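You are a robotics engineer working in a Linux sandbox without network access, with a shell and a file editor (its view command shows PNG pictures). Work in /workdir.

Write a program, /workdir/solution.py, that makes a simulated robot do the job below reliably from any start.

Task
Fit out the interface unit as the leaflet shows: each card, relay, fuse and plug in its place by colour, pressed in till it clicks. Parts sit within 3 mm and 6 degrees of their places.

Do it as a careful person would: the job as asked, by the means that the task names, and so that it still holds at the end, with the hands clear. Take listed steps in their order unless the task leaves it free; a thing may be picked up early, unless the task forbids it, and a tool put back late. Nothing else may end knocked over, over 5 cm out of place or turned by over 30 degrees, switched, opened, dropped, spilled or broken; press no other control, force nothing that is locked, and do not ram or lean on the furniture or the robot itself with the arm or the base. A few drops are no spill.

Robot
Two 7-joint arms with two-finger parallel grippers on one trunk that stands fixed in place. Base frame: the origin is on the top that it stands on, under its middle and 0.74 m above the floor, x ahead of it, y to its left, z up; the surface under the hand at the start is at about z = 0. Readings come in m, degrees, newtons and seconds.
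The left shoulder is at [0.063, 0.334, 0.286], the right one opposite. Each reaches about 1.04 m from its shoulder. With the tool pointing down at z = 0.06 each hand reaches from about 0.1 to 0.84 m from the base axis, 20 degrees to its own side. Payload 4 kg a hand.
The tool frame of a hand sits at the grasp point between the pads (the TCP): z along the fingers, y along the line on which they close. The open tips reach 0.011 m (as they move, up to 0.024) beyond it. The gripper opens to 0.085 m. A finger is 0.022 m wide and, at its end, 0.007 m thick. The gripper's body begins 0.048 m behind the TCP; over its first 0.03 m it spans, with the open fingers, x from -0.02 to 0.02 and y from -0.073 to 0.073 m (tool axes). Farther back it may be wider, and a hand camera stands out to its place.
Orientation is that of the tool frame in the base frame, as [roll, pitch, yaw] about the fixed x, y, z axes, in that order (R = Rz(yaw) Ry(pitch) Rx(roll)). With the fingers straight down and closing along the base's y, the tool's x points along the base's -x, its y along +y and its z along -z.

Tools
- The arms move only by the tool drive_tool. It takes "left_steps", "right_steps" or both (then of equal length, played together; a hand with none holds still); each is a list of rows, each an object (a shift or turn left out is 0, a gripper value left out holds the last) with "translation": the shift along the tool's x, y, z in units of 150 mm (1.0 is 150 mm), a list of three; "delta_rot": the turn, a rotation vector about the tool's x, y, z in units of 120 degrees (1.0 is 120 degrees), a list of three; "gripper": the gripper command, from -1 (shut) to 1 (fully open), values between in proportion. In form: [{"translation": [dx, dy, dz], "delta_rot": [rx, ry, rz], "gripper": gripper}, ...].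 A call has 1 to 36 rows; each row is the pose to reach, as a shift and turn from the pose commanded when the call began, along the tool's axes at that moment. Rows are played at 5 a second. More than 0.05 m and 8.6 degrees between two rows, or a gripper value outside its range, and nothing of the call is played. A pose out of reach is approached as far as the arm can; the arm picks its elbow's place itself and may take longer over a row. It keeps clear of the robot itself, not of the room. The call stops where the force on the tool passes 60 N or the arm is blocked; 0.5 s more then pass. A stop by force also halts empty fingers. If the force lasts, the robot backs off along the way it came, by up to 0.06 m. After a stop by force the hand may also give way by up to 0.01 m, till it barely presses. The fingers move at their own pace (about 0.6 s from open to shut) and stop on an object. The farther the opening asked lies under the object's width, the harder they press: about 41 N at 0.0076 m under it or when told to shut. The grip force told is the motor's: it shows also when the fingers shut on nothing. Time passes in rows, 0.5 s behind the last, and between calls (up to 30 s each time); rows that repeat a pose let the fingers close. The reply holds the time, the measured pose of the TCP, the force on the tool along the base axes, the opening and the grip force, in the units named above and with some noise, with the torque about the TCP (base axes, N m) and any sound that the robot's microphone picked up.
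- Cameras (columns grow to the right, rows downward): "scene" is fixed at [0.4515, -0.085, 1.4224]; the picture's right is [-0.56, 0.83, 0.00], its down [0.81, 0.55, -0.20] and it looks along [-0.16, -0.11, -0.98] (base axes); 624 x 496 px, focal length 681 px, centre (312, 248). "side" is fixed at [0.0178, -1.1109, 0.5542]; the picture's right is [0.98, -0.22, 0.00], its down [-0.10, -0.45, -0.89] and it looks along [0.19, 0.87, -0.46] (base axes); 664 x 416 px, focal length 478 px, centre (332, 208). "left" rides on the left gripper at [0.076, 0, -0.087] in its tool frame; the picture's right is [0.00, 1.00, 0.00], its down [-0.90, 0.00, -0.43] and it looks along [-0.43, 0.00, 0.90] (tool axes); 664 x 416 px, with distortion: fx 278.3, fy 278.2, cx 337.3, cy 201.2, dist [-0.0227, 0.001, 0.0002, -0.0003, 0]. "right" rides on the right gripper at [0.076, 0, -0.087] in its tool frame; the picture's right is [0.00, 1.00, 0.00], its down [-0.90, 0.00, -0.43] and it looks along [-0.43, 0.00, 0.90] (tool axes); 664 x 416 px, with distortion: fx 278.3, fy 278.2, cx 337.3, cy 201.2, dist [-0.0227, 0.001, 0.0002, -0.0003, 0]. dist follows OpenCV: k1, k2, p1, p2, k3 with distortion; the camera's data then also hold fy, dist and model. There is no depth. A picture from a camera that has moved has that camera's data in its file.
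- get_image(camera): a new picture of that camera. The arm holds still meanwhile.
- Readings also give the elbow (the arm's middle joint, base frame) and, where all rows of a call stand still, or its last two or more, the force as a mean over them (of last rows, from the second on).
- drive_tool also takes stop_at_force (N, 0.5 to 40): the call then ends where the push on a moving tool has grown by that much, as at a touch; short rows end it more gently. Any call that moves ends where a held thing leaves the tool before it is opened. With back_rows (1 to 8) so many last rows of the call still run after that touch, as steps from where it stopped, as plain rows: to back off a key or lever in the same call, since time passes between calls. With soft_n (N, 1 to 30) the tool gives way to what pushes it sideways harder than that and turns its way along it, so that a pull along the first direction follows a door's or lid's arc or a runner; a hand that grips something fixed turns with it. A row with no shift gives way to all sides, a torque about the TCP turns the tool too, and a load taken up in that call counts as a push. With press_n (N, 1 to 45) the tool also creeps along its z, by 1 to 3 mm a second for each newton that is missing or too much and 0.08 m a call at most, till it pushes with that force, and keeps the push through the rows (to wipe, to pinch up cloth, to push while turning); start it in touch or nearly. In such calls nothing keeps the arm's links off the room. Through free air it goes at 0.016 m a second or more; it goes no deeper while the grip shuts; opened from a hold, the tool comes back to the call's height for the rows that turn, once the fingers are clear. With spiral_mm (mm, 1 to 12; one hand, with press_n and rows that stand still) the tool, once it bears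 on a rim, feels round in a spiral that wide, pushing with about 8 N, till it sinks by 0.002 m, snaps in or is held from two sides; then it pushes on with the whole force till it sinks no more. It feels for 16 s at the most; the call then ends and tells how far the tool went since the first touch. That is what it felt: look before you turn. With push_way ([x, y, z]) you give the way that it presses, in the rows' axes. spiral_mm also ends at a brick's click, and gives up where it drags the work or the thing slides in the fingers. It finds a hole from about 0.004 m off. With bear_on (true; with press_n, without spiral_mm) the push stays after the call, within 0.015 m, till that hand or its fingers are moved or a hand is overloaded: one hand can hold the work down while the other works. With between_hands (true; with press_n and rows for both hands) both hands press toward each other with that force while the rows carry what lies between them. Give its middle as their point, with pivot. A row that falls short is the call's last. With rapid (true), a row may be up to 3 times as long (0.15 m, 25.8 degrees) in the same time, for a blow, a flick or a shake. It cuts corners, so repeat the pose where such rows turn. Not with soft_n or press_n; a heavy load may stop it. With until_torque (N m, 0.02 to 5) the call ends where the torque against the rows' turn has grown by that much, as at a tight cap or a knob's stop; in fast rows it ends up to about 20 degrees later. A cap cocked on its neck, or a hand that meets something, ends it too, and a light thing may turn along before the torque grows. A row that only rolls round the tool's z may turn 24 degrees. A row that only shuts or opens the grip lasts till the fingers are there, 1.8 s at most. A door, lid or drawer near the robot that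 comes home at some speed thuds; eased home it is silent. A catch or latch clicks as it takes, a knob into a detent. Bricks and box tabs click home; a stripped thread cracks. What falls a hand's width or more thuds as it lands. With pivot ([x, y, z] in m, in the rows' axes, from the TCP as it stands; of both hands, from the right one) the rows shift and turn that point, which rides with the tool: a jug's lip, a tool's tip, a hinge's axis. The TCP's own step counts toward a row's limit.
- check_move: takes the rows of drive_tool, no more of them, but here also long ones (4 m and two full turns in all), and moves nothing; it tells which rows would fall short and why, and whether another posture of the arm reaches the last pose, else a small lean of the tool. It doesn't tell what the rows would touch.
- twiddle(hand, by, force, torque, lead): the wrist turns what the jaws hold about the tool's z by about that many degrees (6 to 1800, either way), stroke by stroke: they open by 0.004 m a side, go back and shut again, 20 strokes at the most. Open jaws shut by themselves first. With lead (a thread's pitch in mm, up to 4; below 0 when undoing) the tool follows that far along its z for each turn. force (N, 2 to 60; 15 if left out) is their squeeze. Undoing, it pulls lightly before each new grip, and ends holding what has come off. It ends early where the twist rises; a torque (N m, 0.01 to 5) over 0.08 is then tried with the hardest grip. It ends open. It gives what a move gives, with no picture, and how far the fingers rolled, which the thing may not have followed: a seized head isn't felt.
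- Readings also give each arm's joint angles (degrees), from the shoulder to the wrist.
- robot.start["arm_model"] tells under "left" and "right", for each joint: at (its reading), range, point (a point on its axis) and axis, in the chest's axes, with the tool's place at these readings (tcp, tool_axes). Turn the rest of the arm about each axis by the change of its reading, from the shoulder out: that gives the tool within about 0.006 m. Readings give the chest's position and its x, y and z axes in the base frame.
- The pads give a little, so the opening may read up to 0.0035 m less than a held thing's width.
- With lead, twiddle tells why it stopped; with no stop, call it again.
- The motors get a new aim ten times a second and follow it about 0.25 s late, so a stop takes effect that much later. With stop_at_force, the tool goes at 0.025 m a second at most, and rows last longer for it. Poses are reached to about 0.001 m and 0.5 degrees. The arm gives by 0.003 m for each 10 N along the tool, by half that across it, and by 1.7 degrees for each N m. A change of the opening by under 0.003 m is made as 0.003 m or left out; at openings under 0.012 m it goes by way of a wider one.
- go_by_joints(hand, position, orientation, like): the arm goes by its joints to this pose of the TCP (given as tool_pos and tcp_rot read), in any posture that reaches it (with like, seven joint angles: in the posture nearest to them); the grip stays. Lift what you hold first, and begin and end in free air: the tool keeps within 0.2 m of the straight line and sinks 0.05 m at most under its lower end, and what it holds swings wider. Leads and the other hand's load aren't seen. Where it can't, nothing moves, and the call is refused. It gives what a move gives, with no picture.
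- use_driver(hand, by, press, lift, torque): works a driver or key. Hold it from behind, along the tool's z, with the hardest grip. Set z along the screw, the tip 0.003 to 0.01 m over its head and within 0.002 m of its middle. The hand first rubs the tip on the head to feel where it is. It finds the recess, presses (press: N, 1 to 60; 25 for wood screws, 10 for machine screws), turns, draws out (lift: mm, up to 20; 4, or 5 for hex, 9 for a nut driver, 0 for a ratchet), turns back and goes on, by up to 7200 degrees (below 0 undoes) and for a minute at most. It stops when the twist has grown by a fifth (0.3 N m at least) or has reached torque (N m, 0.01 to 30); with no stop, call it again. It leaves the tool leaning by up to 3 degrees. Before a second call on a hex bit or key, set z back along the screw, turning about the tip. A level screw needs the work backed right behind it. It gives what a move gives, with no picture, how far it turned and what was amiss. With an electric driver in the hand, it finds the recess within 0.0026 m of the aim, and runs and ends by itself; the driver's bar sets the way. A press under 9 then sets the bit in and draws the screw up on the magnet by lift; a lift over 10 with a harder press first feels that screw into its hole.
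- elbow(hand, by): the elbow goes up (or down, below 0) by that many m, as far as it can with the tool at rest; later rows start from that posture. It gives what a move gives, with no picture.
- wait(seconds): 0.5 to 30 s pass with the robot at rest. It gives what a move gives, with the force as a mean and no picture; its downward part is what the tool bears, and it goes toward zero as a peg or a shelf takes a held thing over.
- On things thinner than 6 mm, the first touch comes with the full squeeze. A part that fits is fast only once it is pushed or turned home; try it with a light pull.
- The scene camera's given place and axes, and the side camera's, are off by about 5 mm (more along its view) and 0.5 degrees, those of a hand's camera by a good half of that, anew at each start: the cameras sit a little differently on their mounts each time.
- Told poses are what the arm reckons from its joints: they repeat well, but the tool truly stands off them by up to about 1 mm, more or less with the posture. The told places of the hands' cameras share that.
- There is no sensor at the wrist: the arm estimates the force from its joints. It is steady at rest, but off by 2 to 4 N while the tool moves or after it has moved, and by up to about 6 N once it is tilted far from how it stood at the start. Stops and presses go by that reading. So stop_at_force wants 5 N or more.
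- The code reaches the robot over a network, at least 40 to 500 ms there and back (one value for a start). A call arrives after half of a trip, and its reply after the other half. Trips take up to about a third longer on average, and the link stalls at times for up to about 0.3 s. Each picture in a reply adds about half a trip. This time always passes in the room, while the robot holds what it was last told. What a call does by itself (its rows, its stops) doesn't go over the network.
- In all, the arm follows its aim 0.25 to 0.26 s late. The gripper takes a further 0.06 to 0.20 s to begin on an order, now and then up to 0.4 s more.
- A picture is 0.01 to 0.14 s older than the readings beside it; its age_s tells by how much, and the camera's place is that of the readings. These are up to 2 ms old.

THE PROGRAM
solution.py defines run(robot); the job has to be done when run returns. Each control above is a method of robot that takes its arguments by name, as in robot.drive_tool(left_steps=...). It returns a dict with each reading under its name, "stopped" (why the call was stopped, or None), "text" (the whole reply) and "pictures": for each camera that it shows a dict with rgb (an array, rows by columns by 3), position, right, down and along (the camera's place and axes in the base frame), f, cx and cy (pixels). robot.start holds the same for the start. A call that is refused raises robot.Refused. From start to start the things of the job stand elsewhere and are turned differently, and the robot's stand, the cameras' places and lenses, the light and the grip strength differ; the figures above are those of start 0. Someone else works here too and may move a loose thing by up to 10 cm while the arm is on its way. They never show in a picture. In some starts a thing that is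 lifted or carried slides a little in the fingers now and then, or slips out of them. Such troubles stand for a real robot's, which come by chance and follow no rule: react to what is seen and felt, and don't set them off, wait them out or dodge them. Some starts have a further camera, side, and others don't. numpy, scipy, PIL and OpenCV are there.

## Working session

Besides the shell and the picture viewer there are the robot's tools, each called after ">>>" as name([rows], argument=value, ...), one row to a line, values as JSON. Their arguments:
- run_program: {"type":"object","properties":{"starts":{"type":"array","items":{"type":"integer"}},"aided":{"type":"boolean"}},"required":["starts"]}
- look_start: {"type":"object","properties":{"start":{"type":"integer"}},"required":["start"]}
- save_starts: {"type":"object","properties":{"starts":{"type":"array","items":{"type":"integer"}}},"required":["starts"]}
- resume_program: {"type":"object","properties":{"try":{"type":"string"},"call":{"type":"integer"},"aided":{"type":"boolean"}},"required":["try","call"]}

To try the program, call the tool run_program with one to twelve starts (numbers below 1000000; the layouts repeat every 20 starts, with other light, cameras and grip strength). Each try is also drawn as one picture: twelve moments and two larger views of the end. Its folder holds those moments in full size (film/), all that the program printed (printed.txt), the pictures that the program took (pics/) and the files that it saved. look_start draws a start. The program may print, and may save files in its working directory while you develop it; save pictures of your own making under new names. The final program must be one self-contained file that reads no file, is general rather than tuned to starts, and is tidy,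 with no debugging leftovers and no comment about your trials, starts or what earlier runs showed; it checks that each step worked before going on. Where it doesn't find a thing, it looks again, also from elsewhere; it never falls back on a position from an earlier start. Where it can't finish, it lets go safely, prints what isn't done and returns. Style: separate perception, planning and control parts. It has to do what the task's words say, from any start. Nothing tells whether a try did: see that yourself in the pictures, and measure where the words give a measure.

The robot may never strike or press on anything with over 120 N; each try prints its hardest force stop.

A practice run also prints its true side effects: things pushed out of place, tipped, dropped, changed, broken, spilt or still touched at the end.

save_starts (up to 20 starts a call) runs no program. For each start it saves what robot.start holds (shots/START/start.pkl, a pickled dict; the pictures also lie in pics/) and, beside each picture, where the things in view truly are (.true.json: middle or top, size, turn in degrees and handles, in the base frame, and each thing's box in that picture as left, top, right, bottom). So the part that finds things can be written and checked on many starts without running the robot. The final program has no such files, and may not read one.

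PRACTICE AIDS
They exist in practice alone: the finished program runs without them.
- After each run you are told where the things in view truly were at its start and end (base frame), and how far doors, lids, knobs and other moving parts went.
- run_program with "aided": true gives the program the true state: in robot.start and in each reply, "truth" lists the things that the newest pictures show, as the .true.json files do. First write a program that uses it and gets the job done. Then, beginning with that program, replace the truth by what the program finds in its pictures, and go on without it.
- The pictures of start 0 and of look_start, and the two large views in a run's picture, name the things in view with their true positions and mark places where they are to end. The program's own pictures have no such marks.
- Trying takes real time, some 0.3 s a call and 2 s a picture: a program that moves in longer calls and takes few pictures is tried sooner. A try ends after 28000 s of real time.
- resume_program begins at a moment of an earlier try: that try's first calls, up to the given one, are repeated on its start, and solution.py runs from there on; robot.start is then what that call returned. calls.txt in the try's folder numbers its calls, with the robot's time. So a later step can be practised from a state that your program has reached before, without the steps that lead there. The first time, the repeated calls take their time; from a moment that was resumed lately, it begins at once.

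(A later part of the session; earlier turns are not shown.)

```bash
cd /workdir; cat runs/014_start2/log.txt | cut -c1-220 | head -300; wc -l dev/src/*.py
```

```text
   8.3 #4  refit_unit sup 0.82 agr 0.90 seen 1.00
   8.3 #4 unit sup 0.82 agr 0.90 seen 1.00 [327.3  14.7  -2. ] -89.7
  12.3 #6  refit_unit sup 0.78 agr 0.84 seen 0.99
  18.0 #8  refit_unit sup 0.28 agr 0.78 seen 0.82
  18.0 #8  refit_unit sup 0.83 agr 0.88 seen 0.82
  28.5 #10  refit_unit sup 0.20 agr 0.55 seen 0.96
  28.5 #10  refit_unit sup 0.76 agr 0.83 seen 0.93
  28.5 #10 calibrate [319.6  18.7] -89.71 misfit 0.15 [ 3.6 -3.5 -2.5  0.6  0.1 -0. ] [ 98.7 100.  105.6]
  38.2 #14  refit_unit sup 0.38 agr 0.88 seen 0.98
  38.2 #14  refit_unit sup 0.79 agr 0.82 seen 0.97
  48.6 #16  refit_unit sup 0.37 agr 0.84 seen 0.96
  48.6 #16  refit_unit sup 0.82 agr 0.82 seen 0.95
  58.6 #18  refit_unit sup 0.44 agr 0.88 seen 0.82
  58.6 #18  refit_unit sup 0.85 agr 0.85 seen 0.85
  58.6 #18 calibrate [319.6  17.7] -89.73 misfit 0.12 [ 0.6 -4.3 -2.8  0.1  0.3 -0.1] [101.7 100.  101.6]
  96.1 #31 locate (array([ 474.2, -118.2]), np.float64(-90.0))
  96.1 #31 locate (array([256.4, 353.7]), np.float64(-96.1))
  96.1 #31 locate (array([ 300.8, -275.9]), np.float64(-89.6))
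 105.7 #33 rack -96 [('yellow', -96), ('blue', -96), ('red', -96), ('green', -96), ('white', -96)]
 115.1 #36 holder -90 ['purple relay', 'purple relay', 'orange relay', 'green plug']
 118.2 #38 identify orange relay 1 [ 424.9 -252.8] ['0.83/0.97', '0.49/0.97'] [-0.1 -0.4  0.5]
 133.4 #44 identify orange relay 2 [ 424.9 -252.8] ['0.72/0.97', '0.43/0.97', '0.20/1.00'] [ 0.1 -0.1  0.5]
 140.0 #46 identify pink fuse 1 [ 203.7 -427.8] ['0.69/0.88'] [0.7 0.1 0.2]
 147.4 #48 identify pink fuse 2 [ 203.7 -427.8] ['0.68/0.84'] [ 0.7 -0.1  0.2]
 151.4 #50 identify teal fuse 1 [ 199.7 -229.9] ['0.82/0.95'] [0.1 0.2 0.2]
 162.6 #52 identify teal fuse 2 [ 199.7 -229.9] ['0.77/0.95'] [0.3 0.1 0.2]
 174.1 #54 identify green plug 2 [ 136.8 -248.2] ['0.66/1.00', '0.38/0.94', '0.37/0.95'] [ 0.7 -0.1  0.5]
 179.2 #56 leaflet red whi yel gre blu ora pur pur ora pin tea gre gre
 179.2 #56 == socket 0 red card  right  cost 1.6 grip 1.3 w 30 tilt 15/15 cam+0.3 [318.9 160.5] cpu 29
 197.3 #62 refit red card sup 0.61 agr 0.95 seen 0.85 moved [-1.6 -2.1 -0.  -0.2  0.7 -0. ] truth [ 2.1 -1.   0.9]
 209.6 #68 held red card sup 0.69 agr 0.56 seen 0.74 moved [-0.6  0.   0.9 -0.1  1.1  0. ] truth [-0.5 -0.7  1.3]
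 209.6 #68  sight [-0.6  0.9 -0.1]
 235.1 #72   press 36.0 [ 1.1  0.5 -6.7] F [-8.7, -5.2, 9.6] w 30.0 None 
 242.9 #73   press 36.0 [-0.5 -0.3 -6.9] F [-1.5, -1.0, 0.2] w 30.5 snap : it sank and bears again, or is held from two sides; the commanded pose is now 
 246.7 #75 == socket 1 white card  right  cost 1.3 grip 1.1 w 30 tilt 5/4 cam+0.1 [319.  135.1] cpu 31
 251.7 #78 refit white card sup 0.67 agr 0.74 seen 0.83 moved [-0.6 -2.3 -0.   0.   0.3 -0.1] truth [ 2.2 -0.7  0.9]
 263.4 #84 held white card sup 0.63 agr 0.47 seen 0.81 moved [-0.9 -0.2  1.2  0.2  0.5 -0.1] truth [ 0.7 -1.9  0.9]
 263.4 #84  sight [-0.5  0.5 -0. ]
 281.1 #88   press 36.0 [  0.7   0.9 -10.6] F [0.7, 1.0, 0.5] w 30.0 snap : it sank and bears again, or is held from two sides; the commanded pose is now 
 284.3 #90 == socket 2 yellow card  right  cost 2.3 grip 1.8 w 30 tilt 26/24 cam+0.4 [319.2 109.7] cpu 32
 289.4 #93 refit yellow card sup 0.70 agr 0.89 seen 0.83 moved [-1.8 -0.6 -0.   0.4  0.8  0.2] truth [ 2.1 -0.8  0.9]
 303.7 #100 held yellow card sup 0.63 agr 0.91 seen 0.71 moved [-0.2  0.1  1.   0.2 -0.1 -0.3] truth [-0.2 -1.5  0.9]
 303.7 #100  sight [-0.6  0.8 -0. ]
 322.4 #104   press 36.0 [ -0.3  -0.5 -10.8] F [1.7, 0.0, -0.1] w 30.0 snap : it sank and bears again, or is held from two sides; the commanded pose is now 
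 325.8 #106 == socket 3 green card  right  cost 1.5 grip 1.1 w 30 tilt 6/4 cam+0.1 [319.3  84.3] cpu 34
 333.4 #110 refit green card sup 0.66 agr 0.88 seen 0.83 moved [-1.  -1.6 -0.1 -0.6  0.4  0.1] truth [ 1.2 -1.5  0.9]
 346.0 #116 held green card sup 0.58 agr 0.69 seen 0.81 moved [-0.8  0.2  1.5 -0.1  0.5  0. ] truth [ 0.4 -1.5  0.8]
 346.0 #116  sight [-0.4  0.4 -0. ]
 360.0 #120   press 36.0 [  0.7   0.8 -11.5] F [0.3, 0.4, -0.3] w 30.0 snap : it sank and bears again, or is held from two sides; the commanded pose is now 
 363.4 #122 == socket 4 blue card  right  cost 2.0 grip 1.5 w 30 tilt 20/20 cam+0.3 [319.4  58.9] cpu 35
 369.5 #126 refit blue card sup 0.67 agr 0.93 seen 0.85 moved [-1.6 -2.  -0.1 -0.2  0.7  0.2] truth [ 1.8 -1.   0.9]
 383.8 #133 held blue card sup 0.64 agr 0.97 seen 0.72 moved [-0.7  0.2  0.5 -0.1  0.   0. ] truth [-0.3 -0.3  1.4]
 383.8 #133  sight [-0.4  0.6 -0.1]
 402.2 #137   press 36.0 [  0.7   0.4 -12.5] F [-1.0, 0.0, 0.0] w 30.0 snap : it sank and bears again, or is held from two sides; the commanded pose is now 
 405.5 #139 == socket 5 orange relay  right  cost 0.8 grip 0.1 w 28 tilt 0/0 cam+0.0 [353.7  -2.1] cpu 41
 418.7 #141 refit orange relay sup 0.73 agr 0.78 seen 1.00 moved [-0.3 -0.7 -0.   0.  -1.4 -0.1] truth [ 0.5 -1.   0. ]
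 429.5 #147 held orange relay sup 0.57 agr 0.85 seen 0.75 moved [-0.3  0.3  1.5  0.  -1.8 -0. ] truth [ 0.6 -1.5  1.5]
 429.5 #147  sight [ 0.2 -0.4  0.4]
 444.6 #151   press 36.0 [  0.1   1.7 -10.8] F [-1.1, -2.7, -0.2] w 28.1 snap : it sank and bears again, or is held from two sides; the commanded pose is now 
 448.0 #153 == socket 6 purple relay  right  cost 0.4 grip 0.1 w 28 tilt 1/0 cam+0.0 [353.9 -42.1] cpu 48
 456.3 #155 refit purple relay sup 0.79 agr 0.64 seen 0.90 moved [-2.1 -0.1 -0.  -0.5  3.  -0.2] truth [ 0.2 -0.6  0.1]
 465.9 #161 held purple relay sup 0.49 agr 0.88 seen 0.76 moved [ 0.1  0.   0.8  0.   1.1 -0. ] truth [ 0.2 -2.   1.4]
 465.9 #161  sight [ 0.  -0.6  0.3]
 477.4 #165   press 36.0 [  0.7   0.  -11.3] F [0.9, -0.8, 1.6] w 28.1 snap : it sank and bears again, or is held from two sides; the commanded pose is now 
 480.6 #167 == socket 7 purple relay  right  cost 0.5 grip 0.1 w 28 tilt 0/0 cam-0.0 [354.1 -82.1] cpu 50
 494.0 #169 refit purple relay sup 0.74 agr 0.60 seen 1.00 moved [ 0.2 -0.3 -0.  -0.4  1.1  0. ] truth [0.2 0.1 0. ]
 504.1 #175 held purple relay sup 0.75 agr 0.84 seen 0.74 moved [-0.6  0.1 -0.5  0.   0.4 -0. ] truth [-0.4 -0.3 -0.4]
 504.1 #175  sight [-0.  -0.2  0.4]
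 514.3 #179   press 36.0 [  0.   -0.8 -10.2] F [0.7, -0.1, 0.8] w 28.1 snap : it sank and bears again, or is held from two sides; the commanded pose is now 
 517.7 #181 == socket 8 orange relay loose right  cost 6.8 grip 4.0 w 28 tilt 35/54 cam-0.8 [ 354.2 -122.1] cpu 51
 528.5 #183 refit orange relay sup 0.87 agr 0.97 seen 1.00 moved [ 0.   0.7  0.2 -0.1  0.  -0. ] truth [ 0.6 -0.6  0.5]
 545.0 #190 held orange relay sup 0.82 agr 0.98 seen 0.66 moved [-1.1  0.4  2.2 -0.1 -2.5  0. ] truth [ 0.7 -2.4  0.4]
 545.0 #190  sight [-0.1  0.6 -0.2]
 555.0 #194   press 36.0 [  1.   -0.8 -13.6] F [1.9, 0.4, 1.3] w 28.1 snap : it sank and bears again, or is held from two sides; the commanded pose is now 
 558.2 #196 == socket 9 pink fuse loose right  cost 7.3 grip 4.6 w 30 tilt 57/29 cam-0.5 [279.7  -2.5] cpu 52
 570.5 #201 refit pink fuse sup 0.60 agr 0.93 seen 1.00 moved [ 0.   0.1 -0.2 -0.4 -0.   0. ] truth [ 0.4 -0.   0.2]
 592.1 #210 held pink fuse sup 0.53 agr 0.84 seen 0.77 moved [-0.5  0.   0.2  0.  -0.3 -0. ] truth [-0.3 -0.4  0.3]
 592.1 #210  sight [-0.   0.2  0.2]
 605.4 #214   press 36.0 [ -0.7  -3.6 -20.9] F [2.1, 0.5, -0.6] w 29.5 snap : it sank and bears again, or is held from two sides; the commanded pose is now 
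 608.7 #216 == socket 10 teal fuse loose right STAGED cost 7.8 grip 3.5 w 30 tilt 23/23 cam-0.4 [ 489.8 -465.4] cpu 55
 618.5 #220 refit teal fuse sup 0.63 agr 0.93 seen 1.00 moved [ 0.  -0.8  0.3  0.1  0.  -0. ] truth [ 0.7 -0.8  0.2]
 629.3 #226 held teal fuse sup 0.66 agr 0.85 seen 0.87 moved [-0.6  0.5  0.4 -0.   2.1  0.1] truth [ 0.6 -0.5  0.2]
 637.2 #230 == socket 10 teal fuse loose left  cost 5.1 grip 4.6 w 30 tilt 57/29 cam-0.5 [279.9 -42.5] cpu 56
 652.4 #237 refit teal fuse sup 0.85 agr 0.94 seen 1.00 moved [ 0.  -0.  -0.5  0.  -0.  -0. ] truth [-0.1  0.   0.2]
 668.2 #245 held teal fuse sup 0.84 agr 0.80 seen 0.79 moved [-0.3  0.1  4.2  0.  -1.8 -0. ] truth [ 0.5 -2.7  2. ]
 668.2 #245  sight [ 0.5  0.6 -0.1]
 680.3 #249   press 36.0 [  0.5   0.1 -21.6] F [-2.4, 0.3, 1.6] w 29.5 snap  it sank and bears again, or is held from two sides; the commanded pose is now t
 683.7 #251 == socket 11 green plug  left  cost 0.6 grip 0.5 w 15 tilt 0/0 cam-0.0 [280.1 -82.5] cpu 59
 693.0 #254 refit green plug sup 0.83 agr 0.72 seen 0.92 moved [ 0.3 -0.4  0.   0.4 -0.2 -0.1] truth [0.5 0.2 1. ]
 703.0 #260 held green plug sup 0.55 agr 0.90 seen 0.79 moved [-0.2  0.1  0.2 -0.  -0.2  0. ] truth [0.3 0.5 0.9]
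 703.0 #260  sight [ 0.  -0.4  0.2]
 712.2 #264   press 36.0 [  0.2   0.4 -11.1] F [-1.3, -0.9, 3.8] w 14.9 snap  it sank and bears again, or is held from two sides; the commanded pose is now t
 715.4 #266 == socket 12 green plug loose left STAGED cost 7.0 grip 1.7 w 27 tilt 15/15 cam-0.3 [  54.5 -173.6] cpu 62
 720.6 #269 refit green plug sup 0.87 agr 0.94 seen 1.00 moved [-0.  -0.1 -1.  -0.2 -0.  -0. ] truth [-0.3 -0.2  0.4]
 735.2 #278 held green plug sup 0.67 agr 0.97 seen 0.79 moved [-0.   0.3  4.4 -0.   0.3  0. ] truth [ 1.2 -0.6  1.4]
 743.0 #282 == socket 12 green plug loose left  cost 5.2 grip 3.6 w 27 tilt 54/34 cam-0.6 [ 280.2 -122.5] cpu 63
 744.1 #283   NO ROUTE left [ 82.4  39.8  -0.6  91.1 -18.5  52.4 -70.9] [ 137.5   63.5   33.9   76.6   19.9   71.8 -124.4]
 744.1 #283 >>> Setback: there is no clear route to the green plug.
 787.1 #299 locate (array([ 473.7, -117.6]), np.float64(-89.9))
 787.1 #299 locate (array([256.8, 355.5]), np.float64(-95.7))
 787.1 #299 locate (array([ 299.4, -275.8]), np.float64(-89.9))
 810.4 #302 holder -90 []
 816.6 #305 identify green plug 1 [  37.5 -173.6] ['0.73/0.98', '0.38/0.94', '0.33/0.92'] [ 0.6 -0.7  0.5]
 834.4 #313 identify green plug 2 [  37.5 -173.6] ['0.57/0.99', '0.40/1.00', '0.36/0.95'] [0.8 0.1 0.5]
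 834.4 #313 == socket 12 green plug loose left  cost 6.2 grip 4.0 w 27 tilt 44/45 cam+0.7 [ 280.2 -122.5] cpu 85
 837.5 #314   NO ROUTE left [ 58.3  53.7 -40.1  76.1  14.7  65.6 148.5] [143.2  63.3  51.9  81.   -2.3  64.8  74.4]
 837.5 #314 >>> Setback: there is no clear route to the green plug.
 881.3 #330 locate (array([ 472.9, -116.9]), np.float64(-90.0))
 881.3 #330 locate (array([256.7, 355.4]), np.float64(-95.6))
 881.3 #330 locate (array([ 299.9, -275.3]), np.float64(-89.8))
 900.5 #333 holder -90 []
 904.5 #335 identify green plug 1 [  37.5 -173.6] ['0.77/0.99', '0.42/0.92', '0.40/0.95'] [0.2 0.1 0.5]
 913.8 #337 identify green plug 2 [  37.5 -173.6] ['0.77/0.99', '0.44/0.99', '0.40/0.96'] [-0.1  0.   0.5]
 913.8 #337 == socket 12 green plug loose left  cost 5.2 grip 3.6 w 27 tilt 54/34 cam-0.6 [ 280.2 -122.5] cpu 105
 917.0 #338   NO ROUTE left [ 89.1  27.7  -0.1 115.5 -13.3  22.5 -19.3] [ 137.6   63.3   33.9   77.1   20.1   71.3 -124.4]
 917.0 #338 >>> Setback: there is no clear route to the green plug.
 956.5 #353 locate (array([ 473.6, -118. ]), np.float64(-89.9))
 956.5 #353 locate (array([256.9, 355.8]), np.float64(-95.7))
 956.5 #353 locate (array([ 299.3, -275.6]), np.float64(-89.9))
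 980.5 #356 holder -90 []
 986.6 #359 identify green plug 1 [  37.5 -173.6] ['0.79/0.98', '0.41/0.94', '0.28/0.99'] [ 0.7 -0.7  0.5]
1004.5 #367 identify green plug 2 [  37.5 -173.6] ['0.60/0.99', '0.34/0.95', '0.32/0.99'] [0.8 0.2 0.5]
1004.5 #367 == socket 12 green plug loose right  cost 6.1 grip 4.0 w 27 tilt 44/45 cam+0.7 [ 280.2 -122.5] cpu 128
1014.8 #371   NO ROUTE right [ -3.4  -4.8  -2.7  44.6   9.   45.5 144.5] [149.   36.1   0.1 133.7  27.1  53.9   6.6]
1014.8 #371 >>> Setback: there is no clear route to the green plug.
1056.6 #385 locate (array([ 473.3, -117. ]), np.float64(-90.0))
1056.6 #385 locate (array([256.9, 355.7]), np.float64(-95.8))
1056.6 #385 locate (array([ 299.8, -275.4]), np.float64(-89.7))
1077.9 #388 holder -90 []
1081.9 #390 identify green plug 1 [  37.5 -170.6] ['0.82/0.98', '0.44/0.93', '0.34/0.92'] [-0.3 -0.   0.5]
1091.1 #392 identify green plug 2 [  37.5 -170.6] ['0.74/0.99', '0.41/0.94', '0.38/0.99'] [-0.1  0.   0.5]
1091.1 #392 == socket 12 green plug loose left  cost 6.2 grip 4.0 w 27 tilt 44/45 cam+0.7 [ 280.2 -122.5] cpu 154
1094.3 #393   NO ROUTE left [ 88.5  27.4  -0.9 116.1 -12.8  22.1 -19.8] [143.2  63.3  51.9  81.2  -2.3  64.6  74.5]
1094.3 #393 >>> Setback: there is no clear route to the green plug.
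1137.1 #408 locate (array([ 473.3, -117. ]), np.float64(-90.0))
1137.1 #408 locate (array([256.7, 355.5]), np.float64(-95.7))
1137.1 #408 locate (array([ 298.8, -275.8]), np.float64(-89.9))
1160.7 #411 holder -90 []
1166.6 #414 identify green plug 1 [  37.5 -173.6] ['0.75/0.98', '0.37/0.93', '0.34/0.92'] [ 0.6 -0.8  0.5]
1185.5 #422 identify green plug 2 [  37.5 -173.6] ['0.58/0.99', '0.37/0.99', '0.33/0.94'] [0.8 0.2 0.5]
1185.5 #422 == socket 12 green plug loose left STAGED cost 6.6 grip 1.2 w 27 tilt 0/0 cam+0.0 [  34.5 -173.7] cpu 180
1196.0 #426 refit green plug sup 0.65 agr 0.89 seen 1.00 moved [ 0.  -0.4  0.2  0.3 -0.   0. ] truth [ 1.  -0.3  0.5]
1205.1 #432 held green plug sup 0.55 agr 0.83 seen 0.75 moved [-0.3 -0.   0.3  0.   2.1 -0. ] truth [0.4 0.1 0.8]
1222.4 #439 >>> not done: [12]
1222.4 #439 END cpu 180
  198 dev/src/00_head.py
  179 dev/src/10_models.py
   81 dev/src/20_view.py
  106 dev/src/21_colour.py
  109 dev/src/22_fit.py
  173 dev/src/23_find.py
  140 dev/src/30_kin.py
   33 dev/src/32_look.py
  141 dev/src/33_grip.py
  122 dev/src/40_arm.py
  171 dev/src/41_crew.py
  199 dev/src/50_job.py
 1652 total
```

```bash
cd /workdir; cat dev/src/50_job.py dev/src/41_crew.py
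```

```text
# ======================================================================================================================
# The job
# ======================================================================================================================

# Stretches of the bench that one picture covers, in the unit's frame: middle, width, depth and the camera's distance.
OVERVIEWS = [((330, -20, 0), 400, 480, 440), ((130, -190, 0), 400, 200, 420), ((30, 60, 0), 500, 260, 440),
             ((-270, -40, 80), 360, 400, 380)]
ATTEMPTS = 7


class Job:
    def __init__(self, robot):
        self.crew = Crew(robot)
        self.bench = self.crew.bench
        self.colours = None      # for each socket, from the leaflet
        self.slots = SLOTS       # those of the rack that hold a card
        self.clicked = set()
        self.surveyed = False

    # Getting to know the bench

    def find_unit(self):
        views = []
        for y in (0, 150, -150, 0, 300, -300):
            views.append(self.crew.look(patch((310, y, 0), 300, 760), 440, [self.crew.right], views))
            balance_camera(views[-1])
            fit = locate_unit(views[-1])
            if fit.support > 0.5:
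                self.bench.unit = flat_pose(*fit.pose[:2, 3], heading(fit.pose))
                self.bench.unexplored = ROOM_FOR_ANYTHING.at(self.bench.unit)
                return
        raise Setback("the unit does not show")

    def calibrate(self, arm):
        """Learns how the arm's camera sits and where the unit is for this arm, from several pictures of the unit."""
        views, good = [], []
        for _ in range(7):
            views.append(self.crew.look(apply(self.bench.unit, patch((20, 0, 35), 260, 140)), 255, [arm], views))
            if arm is self.crew.left and len(views) == 1:
                balance_camera(views[0])
            fit = refit_unit(views[-1], self.bench.unit)
            if fit.support <= 0.55:
                fit = refit_unit(views[-1], search([views[-1]], UNIT, swivelled(self.bench.unit, np.arange(-3, 3.1, 0.5)), 20, 28, 1.5)[0][1])
            good += [(views[-1], fit)] * bool(fit.support > 0.5)
            if len(good) >= 3:
                arm.unit, misfit = calibrate(*zip(*good[-3:]))
                if misfit < 0.6:
                    self.bench.unit = arm.unit
                    return
        raise Setback(f"the {arm.side} camera cannot be calibrated")

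    def missing(self):
        """The kinds and colours of the parts that are neither fitted nor known to be somewhere."""
        known = [(part.kind, part.colour) for part in self.bench.parts + list(self.bench.fitted.values())]
        return list(Counter((kind, colour) for kind in COLOURS for colour in COLOURS[kind]) - Counter(known))

    def survey(self):
        """Finds everything that may have been moved, and looks again from elsewhere while something is missing."""
        bench, views = self.bench, []
        for arm in self.crew.arms:
            self.crew.park(arm)
        for _ in range(3):
            bench.parts, bench.unexplored = [], ROOM_FOR_ANYTHING.at(bench.unit)
            for middle, width, depth, distance in OVERVIEWS:
                views.append(self.crew.look(apply(bench.unit, patch(middle, width, depth)), distance, earlier=views))
            if self.find_fixtures(views):
                self.find_parts(views)
                if not self.missing():
                    break
        else:
            if bench.leaflet is None or bench.holder is None or bench.rack is None:
                raise Setback("the leaflet, the holder or the rack does not show")
        bench.unexplored, self.surveyed = Solids(), True

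    def find_fixtures(self, views):
        bench = self.bench
        last_rack = bench.rack
        bench.leaflet = bench.holder = bench.rack = None
        bench.leaflet = locate(views, LEAFLET, bench.unit @ shift(100, 160), (150, 400), 45, 25, blockers=bench.things())
        near, radius, swivel = (bench.unit @ shift(-250, -20), (250, 350), 90) if last_rack is None else (last_rack, 130, 45)
        bench.rack = locate(views, rack_with_cards(self.slots), near, radius, swivel, 106 if self.slots else 40,
                            paint=COLOURS[CARD] if self.slots else "rose", blockers=bench.things())
        if bench.leaflet is None or bench.rack is None:
            return False
        cards = joined(CARD.solids.at(bench.rack @ slot) for slot in self.slots)
        bench.holder = locate(views, HOLDER, bench.unit @ shift(250, -20), (250, 350), 90, HOLDER_TOP, paint="rose",
                              blockers=bench.things() + cards)
        bench.unexplored = ROOM_FOR_SMALL_PARTS + cards
        return bench.holder is not None

    def find_parts(self, overviews):
        bench, look = self.bench, self.crew.look
        if any(kind is CARD for kind, _ in self.missing()):
            view = look(apply(bench.rack, patch((0, 0, 108), 190, 130)), 240, earlier=overviews[4:])
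            rack, bench.rack = bench.rack, None
            bench.rack, cards = cards_in_rack([view], rack, self.slots, bench.things())
            bench.parts += cards
        close = [look(apply(bench.holder, patch((0, 0, 40), 170, 100)), 220)]
        holder, bench.holder = bench.holder, None
        bench.holder, parts = parts_in_holder(close, holder, bench.things())
        bench.parts += parts
        for kind, colour in sorted(self.missing(), key=lambda need: -need[0].height):
            blockers = bench.things().grown(4)
            for place in spot_paint(overviews, "green" if kind is CARD else colour, bench.spots(3, 12), blockers):
                if (kind, colour) in self.missing() and all(np.linalg.norm(part.centre - place) > 22 for part in bench.parts):
                    self.inspect(kind, colour, place, close)

    def inspect(self, kind, colour, place, close):
        """Looks closely at a place from two sides, or more if in doubt, and notes the part if it lies there."""
        points, distance = patch(place, kind.height + 20), 200 if kind is not CARD else 260
        views = [view for view in close if np.linalg.norm(view.eye - place) < distance + 70
                 and view.sees(points, self.bench.things()).all()][-1:]
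        while len(views) < 4:
            views.append(self.crew.look(points, distance, earlier=views))
            close.append(views[-1])
            fits = identify_loose(views, kind, colour, place, self.bench.things())
            if len(views) > 1 and (not fits or fits[0].merit < 0.1):
                return
            if len(views) > 1 and fits[0].support > 0.4 and fits[0].agreement > 0.5 and all(
                    fit.merit < 0.87 * fits[0].merit or kind.alike(fit.pose, fits[0].pose) for fit in fits):
                self.bench.parts.append(Part(kind, colour, fits[0].pose, loose=True))
                return

    def read_leaflet(self):
        views = []
        while self.colours is None:
            if len(views) == 5:
                raise Setback("the leaflet cannot be read")
            plan = self.bench.leaflet @ PLAN
            views.append(self.crew.look(apply(plan, patch((0, 0, 4), 110, 60)), 210, earlier=views, line=-plan[:3, 2]))
            self.colours = read_leaflet(views[-1], fit_upright(views[-1:], LEAFLET, self.bench.leaflet, 3, 0.5).pose)

    # Fitting the parts

    def choose(self, number, failed):
        """The best part and transfer for a socket, keeping away from the transfers that failed before."""
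        (kind, seat), bench = SOCKETS[number], self.bench
        parts = [part for part in bench.parts if part.kind is kind and part.colour == self.colours[number]]
        options = []
        for planner in (plan_direct, plan_staged):
            for part in parts:
                workspaces = {arm: self.crew.workspace(arm, part) for arm in self.crew.arms}
                for plan in planner(part, bench.unit @ seat, bench, workspaces):
                    repeats = sum(old.arm is plan.arm and difference(old.grip.pose, plan.grip.pose)[1] < 12 for old in failed)
                    options.append((plan.cost + 0.7 * plan.arm.is_parked + 1.2 * repeats, part, plan))
            if options and min(cost for cost, _, _ in options) < 7.5:
                break
        if not options:
            raise Setback(f"no {self.colours[number]} {kind.name} can be " + ("reached" if parts else "found"))
        return min(options, key=lambda option: option[0])[1:]

    def fill(self, number):
        failed = []
        for _ in range(ATTEMPTS):
            transfer = None
            try:
                if not self.surveyed:
                    self.survey()
                part, transfer = self.choose(number, failed)
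                self.crew.take(part, transfer)
                if transfer.staged:
                    self.crew.lay_down(transfer)
                    continue
                if self.crew.insert(transfer, number) or self.crew.press_on(part):
                    self.clicked.add(number)
                self.slots = [slot for slot in self.slots if any(
                    np.linalg.norm((self.bench.rack @ slot - card.pose)[:2, 3]) < 12 for card in self.bench.parts)]
                return
            except Setback as setback:
                print(f"Setback: {setback}.")
                failed += [transfer] if transfer else []
                self.recover()

    def recover(self):
        self.surveyed = False
        for arm in self.crew.arms:
            if arm.load and arm.opening > arm.load.width - 4:
                self.crew.put_back(arm)
            arm.load = None

    def do(self):
        self.find_unit()
        for arm in (self.crew.right, self.crew.left):
            self.calibrate(arm)
        self.survey()
        self.read_leaflet()
        for number in range(len(SOCKETS)):
            self.fill(number)


def run(robot):
    job = Job(robot)
    try:
        job.do()
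    except Setback as setback:
        print(f"Giving up: {setback}.")
    for arm in job.crew.arms:
        job.crew.park(arm)
    print("not done:", [number for number in range(len(SOCKETS)) if number not in job.clicked])
# ======================================================================================================================
# Control: moving about and handling parts
# ======================================================================================================================

PUSH = 36.0          # N, for pressing a part home
FIRM_PUSH = 45.0


class Crew:
    """Both arms, of which one works while the other is parked, and what they know about the bench."""

    def __init__(self, robot):
        self.arms = self.left, self.right = Arm(robot, "left"), Arm(robot, "right")
        self.bench = Bench()

    def other(self, arm):
        return self.right if arm is self.left else self.left

    def workspace(self, arm, without=None):
        """The obstacles for an arm once the other one is parked."""
        other = self.other(arm)
        return self.bench.obstacles(without) + other.kinematics.bulk(other.parking, FULL_OPENING)

    def go(self, arm, posture):
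        """Takes an arm to a posture by a clear route. Tells whether there was one."""
        other, barred = self.other(arm), []
        obstacles = self.bench.obstacles() + other.kinematics.bulk(other.posture, other.opening)
        for _ in range(4):
            route = plan_route(arm.kinematics, arm.posture, posture, arm.hand(), obstacles, barred)
            if route is None:
                return False
            refused = next((step for step in route if not arm.swing(step)), None)
            if refused is None:
                return True
            barred.append(np.r_[arm.posture, refused])
        return False

    def park(self, arm):
        return arm.is_parked or self.go(arm, arm.parking)

    def travel(self, arm, posture, tool):
        self.park(self.other(arm))
        return self.go(arm, arm.kinematics.reaching(posture, tool))

    def look(self, points, distance, arms=None, earlier=(), line=-UP, without=None):
        """Takes a picture of the points from about that distance, and from elsewhere than the earlier views."""
        options = [(cost + arm.is_parked, arm, posture, tool) for arm in arms or self.arms
                   for cost, posture, tool in plan_views(arm, points, distance, self.workspace(arm),
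                                                         self.bench.things(without), earlier, line)]
        for _, arm, posture, tool in sorted(options, key=lambda option: option[0]):
            if self.travel(arm, posture, tool):
                arm.open_to(FULL_OPENING)
                return arm.picture()
        raise Setback("no camera can get to look at a place")

    def take(self, part, transfer):
        """Looks at the part once more from above its place, grips it and lifts it."""
        arm, grip, lift = transfer.arm, transfer.grip, part.kind.lift
        arm.open_to(grip.width + GRIP_PLAY)
        if not self.travel(arm, transfer.above_source, raised(part.pose @ grip.pose, lift)):
            raise Setback(f"there is no clear route to the {part}")
        fit = refit_part(arm.picture(), part, self.bench.things(part))
        if fit.support < 0.3 or fit.agreement < 0.4:
            raise Setback(f"the {part} is not where it was")
        part.pose = fit.pose
        goal = part.pose @ grip.pose
        arm.move(raised(goal, min(lift, 40)))
        if not arm.descend(goal):
            arm.rise(lift)
            raise Setback(f"the fingers met something on their way down to the {part}")
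        arm.open_to(0)
        if abs(arm.opening - grip.width) > 3.5:
            arm.open_to(grip.width + GRIP_PLAY)
            arm.rise(lift)
            raise Setback(f"the fingers did not close properly on the {part}")
        self.bench.parts.remove(part)
        arm.load = Load(part, grip.pose, grip.width)
        arm.rise(lift)
        arm.check_load()

    def carry(self, arm, posture, target):
        """Carries the load to above a target pose, and returns a picture from there."""
        part = arm.load.part
        if not self.travel(arm, posture, raised(target @ arm.load.grip, part.kind.lift)):
            raise Setback(f"there is no clear route for the {part}")
        return self.measure_grip(arm)

    def measure_grip(self, arm):
        """Sees how the load sits in the fingers now. Returns the picture."""
        arm.check_load()
        view = arm.picture()
        fit = fit_held(view, arm.load.part, arm.load.grip)
        if fit.support < 0.3:
            raise Setback(f"the {arm.load.part} does not show in the fingers as it should")
        arm.load.grip = inverse(fit.pose) @ view.tool
        return view

    def release(self, arm, pose, loose):
        """Lets go of the load, which then has that pose, and lifts the hand off it."""
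        part, width, arm.load = arm.load.part, arm.load.width, None
        part.pose, part.loose = pose, loose
        arm.open_to(width + GRIP_PLAY - 2)
        arm.rise(min(part.kind.lift, 70))
        return part

    def lay_down(self, transfer):
        arm = transfer.arm
        self.carry(arm, transfer.above_target, transfer.target)
        goal = transfer.target @ arm.load.grip
        arm.move(raised(goal, 25))
        arm.descend(raised(goal, -0.5))
        self.bench.parts.append(self.release(arm, transfer.target, loose=True))

    def insert(self, transfer, number):
        """Pushes the load into its socket and lets go. Tells whether it clicked."""
        arm = transfer.arm
        kind, place = arm.load.part.kind, inverse(self.bench.unit) @ transfer.target
        view = self.carry(arm, transfer.above_target, transfer.target)
        for force in (PUSH, FIRM_PUSH, FIRM_PUSH):
            target = self.sight_unit(arm, view, place) @ place
            goal = target @ arm.load.grip
            arm.move(raised(goal, kind.entry + 15))
            arm.descend(raised(goal, kind.entry + 3)) and arm.descend(raised(goal, kind.foot + 2))
            clicked = arm.feel_home(force)
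            if not clicked:
                self.measure_grip(arm)
            height = (inverse(target) @ arm.pose @ inverse(arm.load.grip))[2, 3]
            if clicked or height < kind.foot - 2.5:
                self.bench.fitted[number] = self.release(arm, self.bench.unit @ place, loose=False)
                return clicked
            arm.move(raised(arm.pose, kind.entry + 25 - height))
            view = self.measure_grip(arm)
        raise Setback(f"the {arm.load.part} does not find its socket")

    def sight_unit(self, arm, view, place):
        """The unit's pose as the arm makes it out in its present posture, to be exact around a place on it."""
        blockers = joined(part.bulk for part in self.bench.fitted.values())
        blockers += arm.load.part.kind.solids.at(view.tool @ inverse(arm.load.grip)).grown(2)
        fit = fit_edges([view], UNIT, arm.unit, arm.unit @ place, (0.4, 0.4, 0.2, 0, 0, 0.1), blockers=blockers,
                        reaches=(3, 2, 1.5))
        return fit.pose if fit.support > 0.35 else arm.unit

    def press_on(self, part):
        """Presses on top of a part that stands in its socket, with the fingers shut. Tells whether it clicked."""
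        tips = part.pose @ shift(z=part.kind.height + finger_tip(0)) @ turn("z", np.arange(0, 360, 90)) @ turn("x", 180)
        options = []
        for arm in self.arms:
            obstacles, hand = self.workspace(arm, part), hand_bulk(0)
            postures, costs = arm.kinematics.best_postures(tips, 50, obstacles)
            costs[obstacles.gaps(tips[:, None] @ hand.poses, hand) < 2] = np.inf
            options += [(costs[i] + arm.is_parked, arm, postures[i], tips[i]) for i in np.flatnonzero(np.isfinite(costs))]
        for _, arm, posture, tool in sorted(options, key=lambda option: option[0]):
            if self.travel(arm, posture, raised(tool, 50)):
                arm.open_to(0)
                arm.descend(arm.unit @ inverse(self.bench.unit) @ tool)
                clicked = arm.press_down(FIRM_PUSH)
                arm.rise(70)
                return clicked
        return False

    def put_back(self, arm):
        """Returns the load to where it was taken from."""
        part = arm.load.part
        goal = part.pose @ arm.load.grip
        postures, costs = arm.kinematics.best_postures(goal[None], part.kind.lift, self.workspace(arm))
        self.travel(arm, postures[0], raised(goal, part.kind.lift))
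        if not arm.descend(goal) and not part.loose:
            arm.feel_home(12)
        self.bench.parts.append(self.release(arm, part.pose, part.loose))
```

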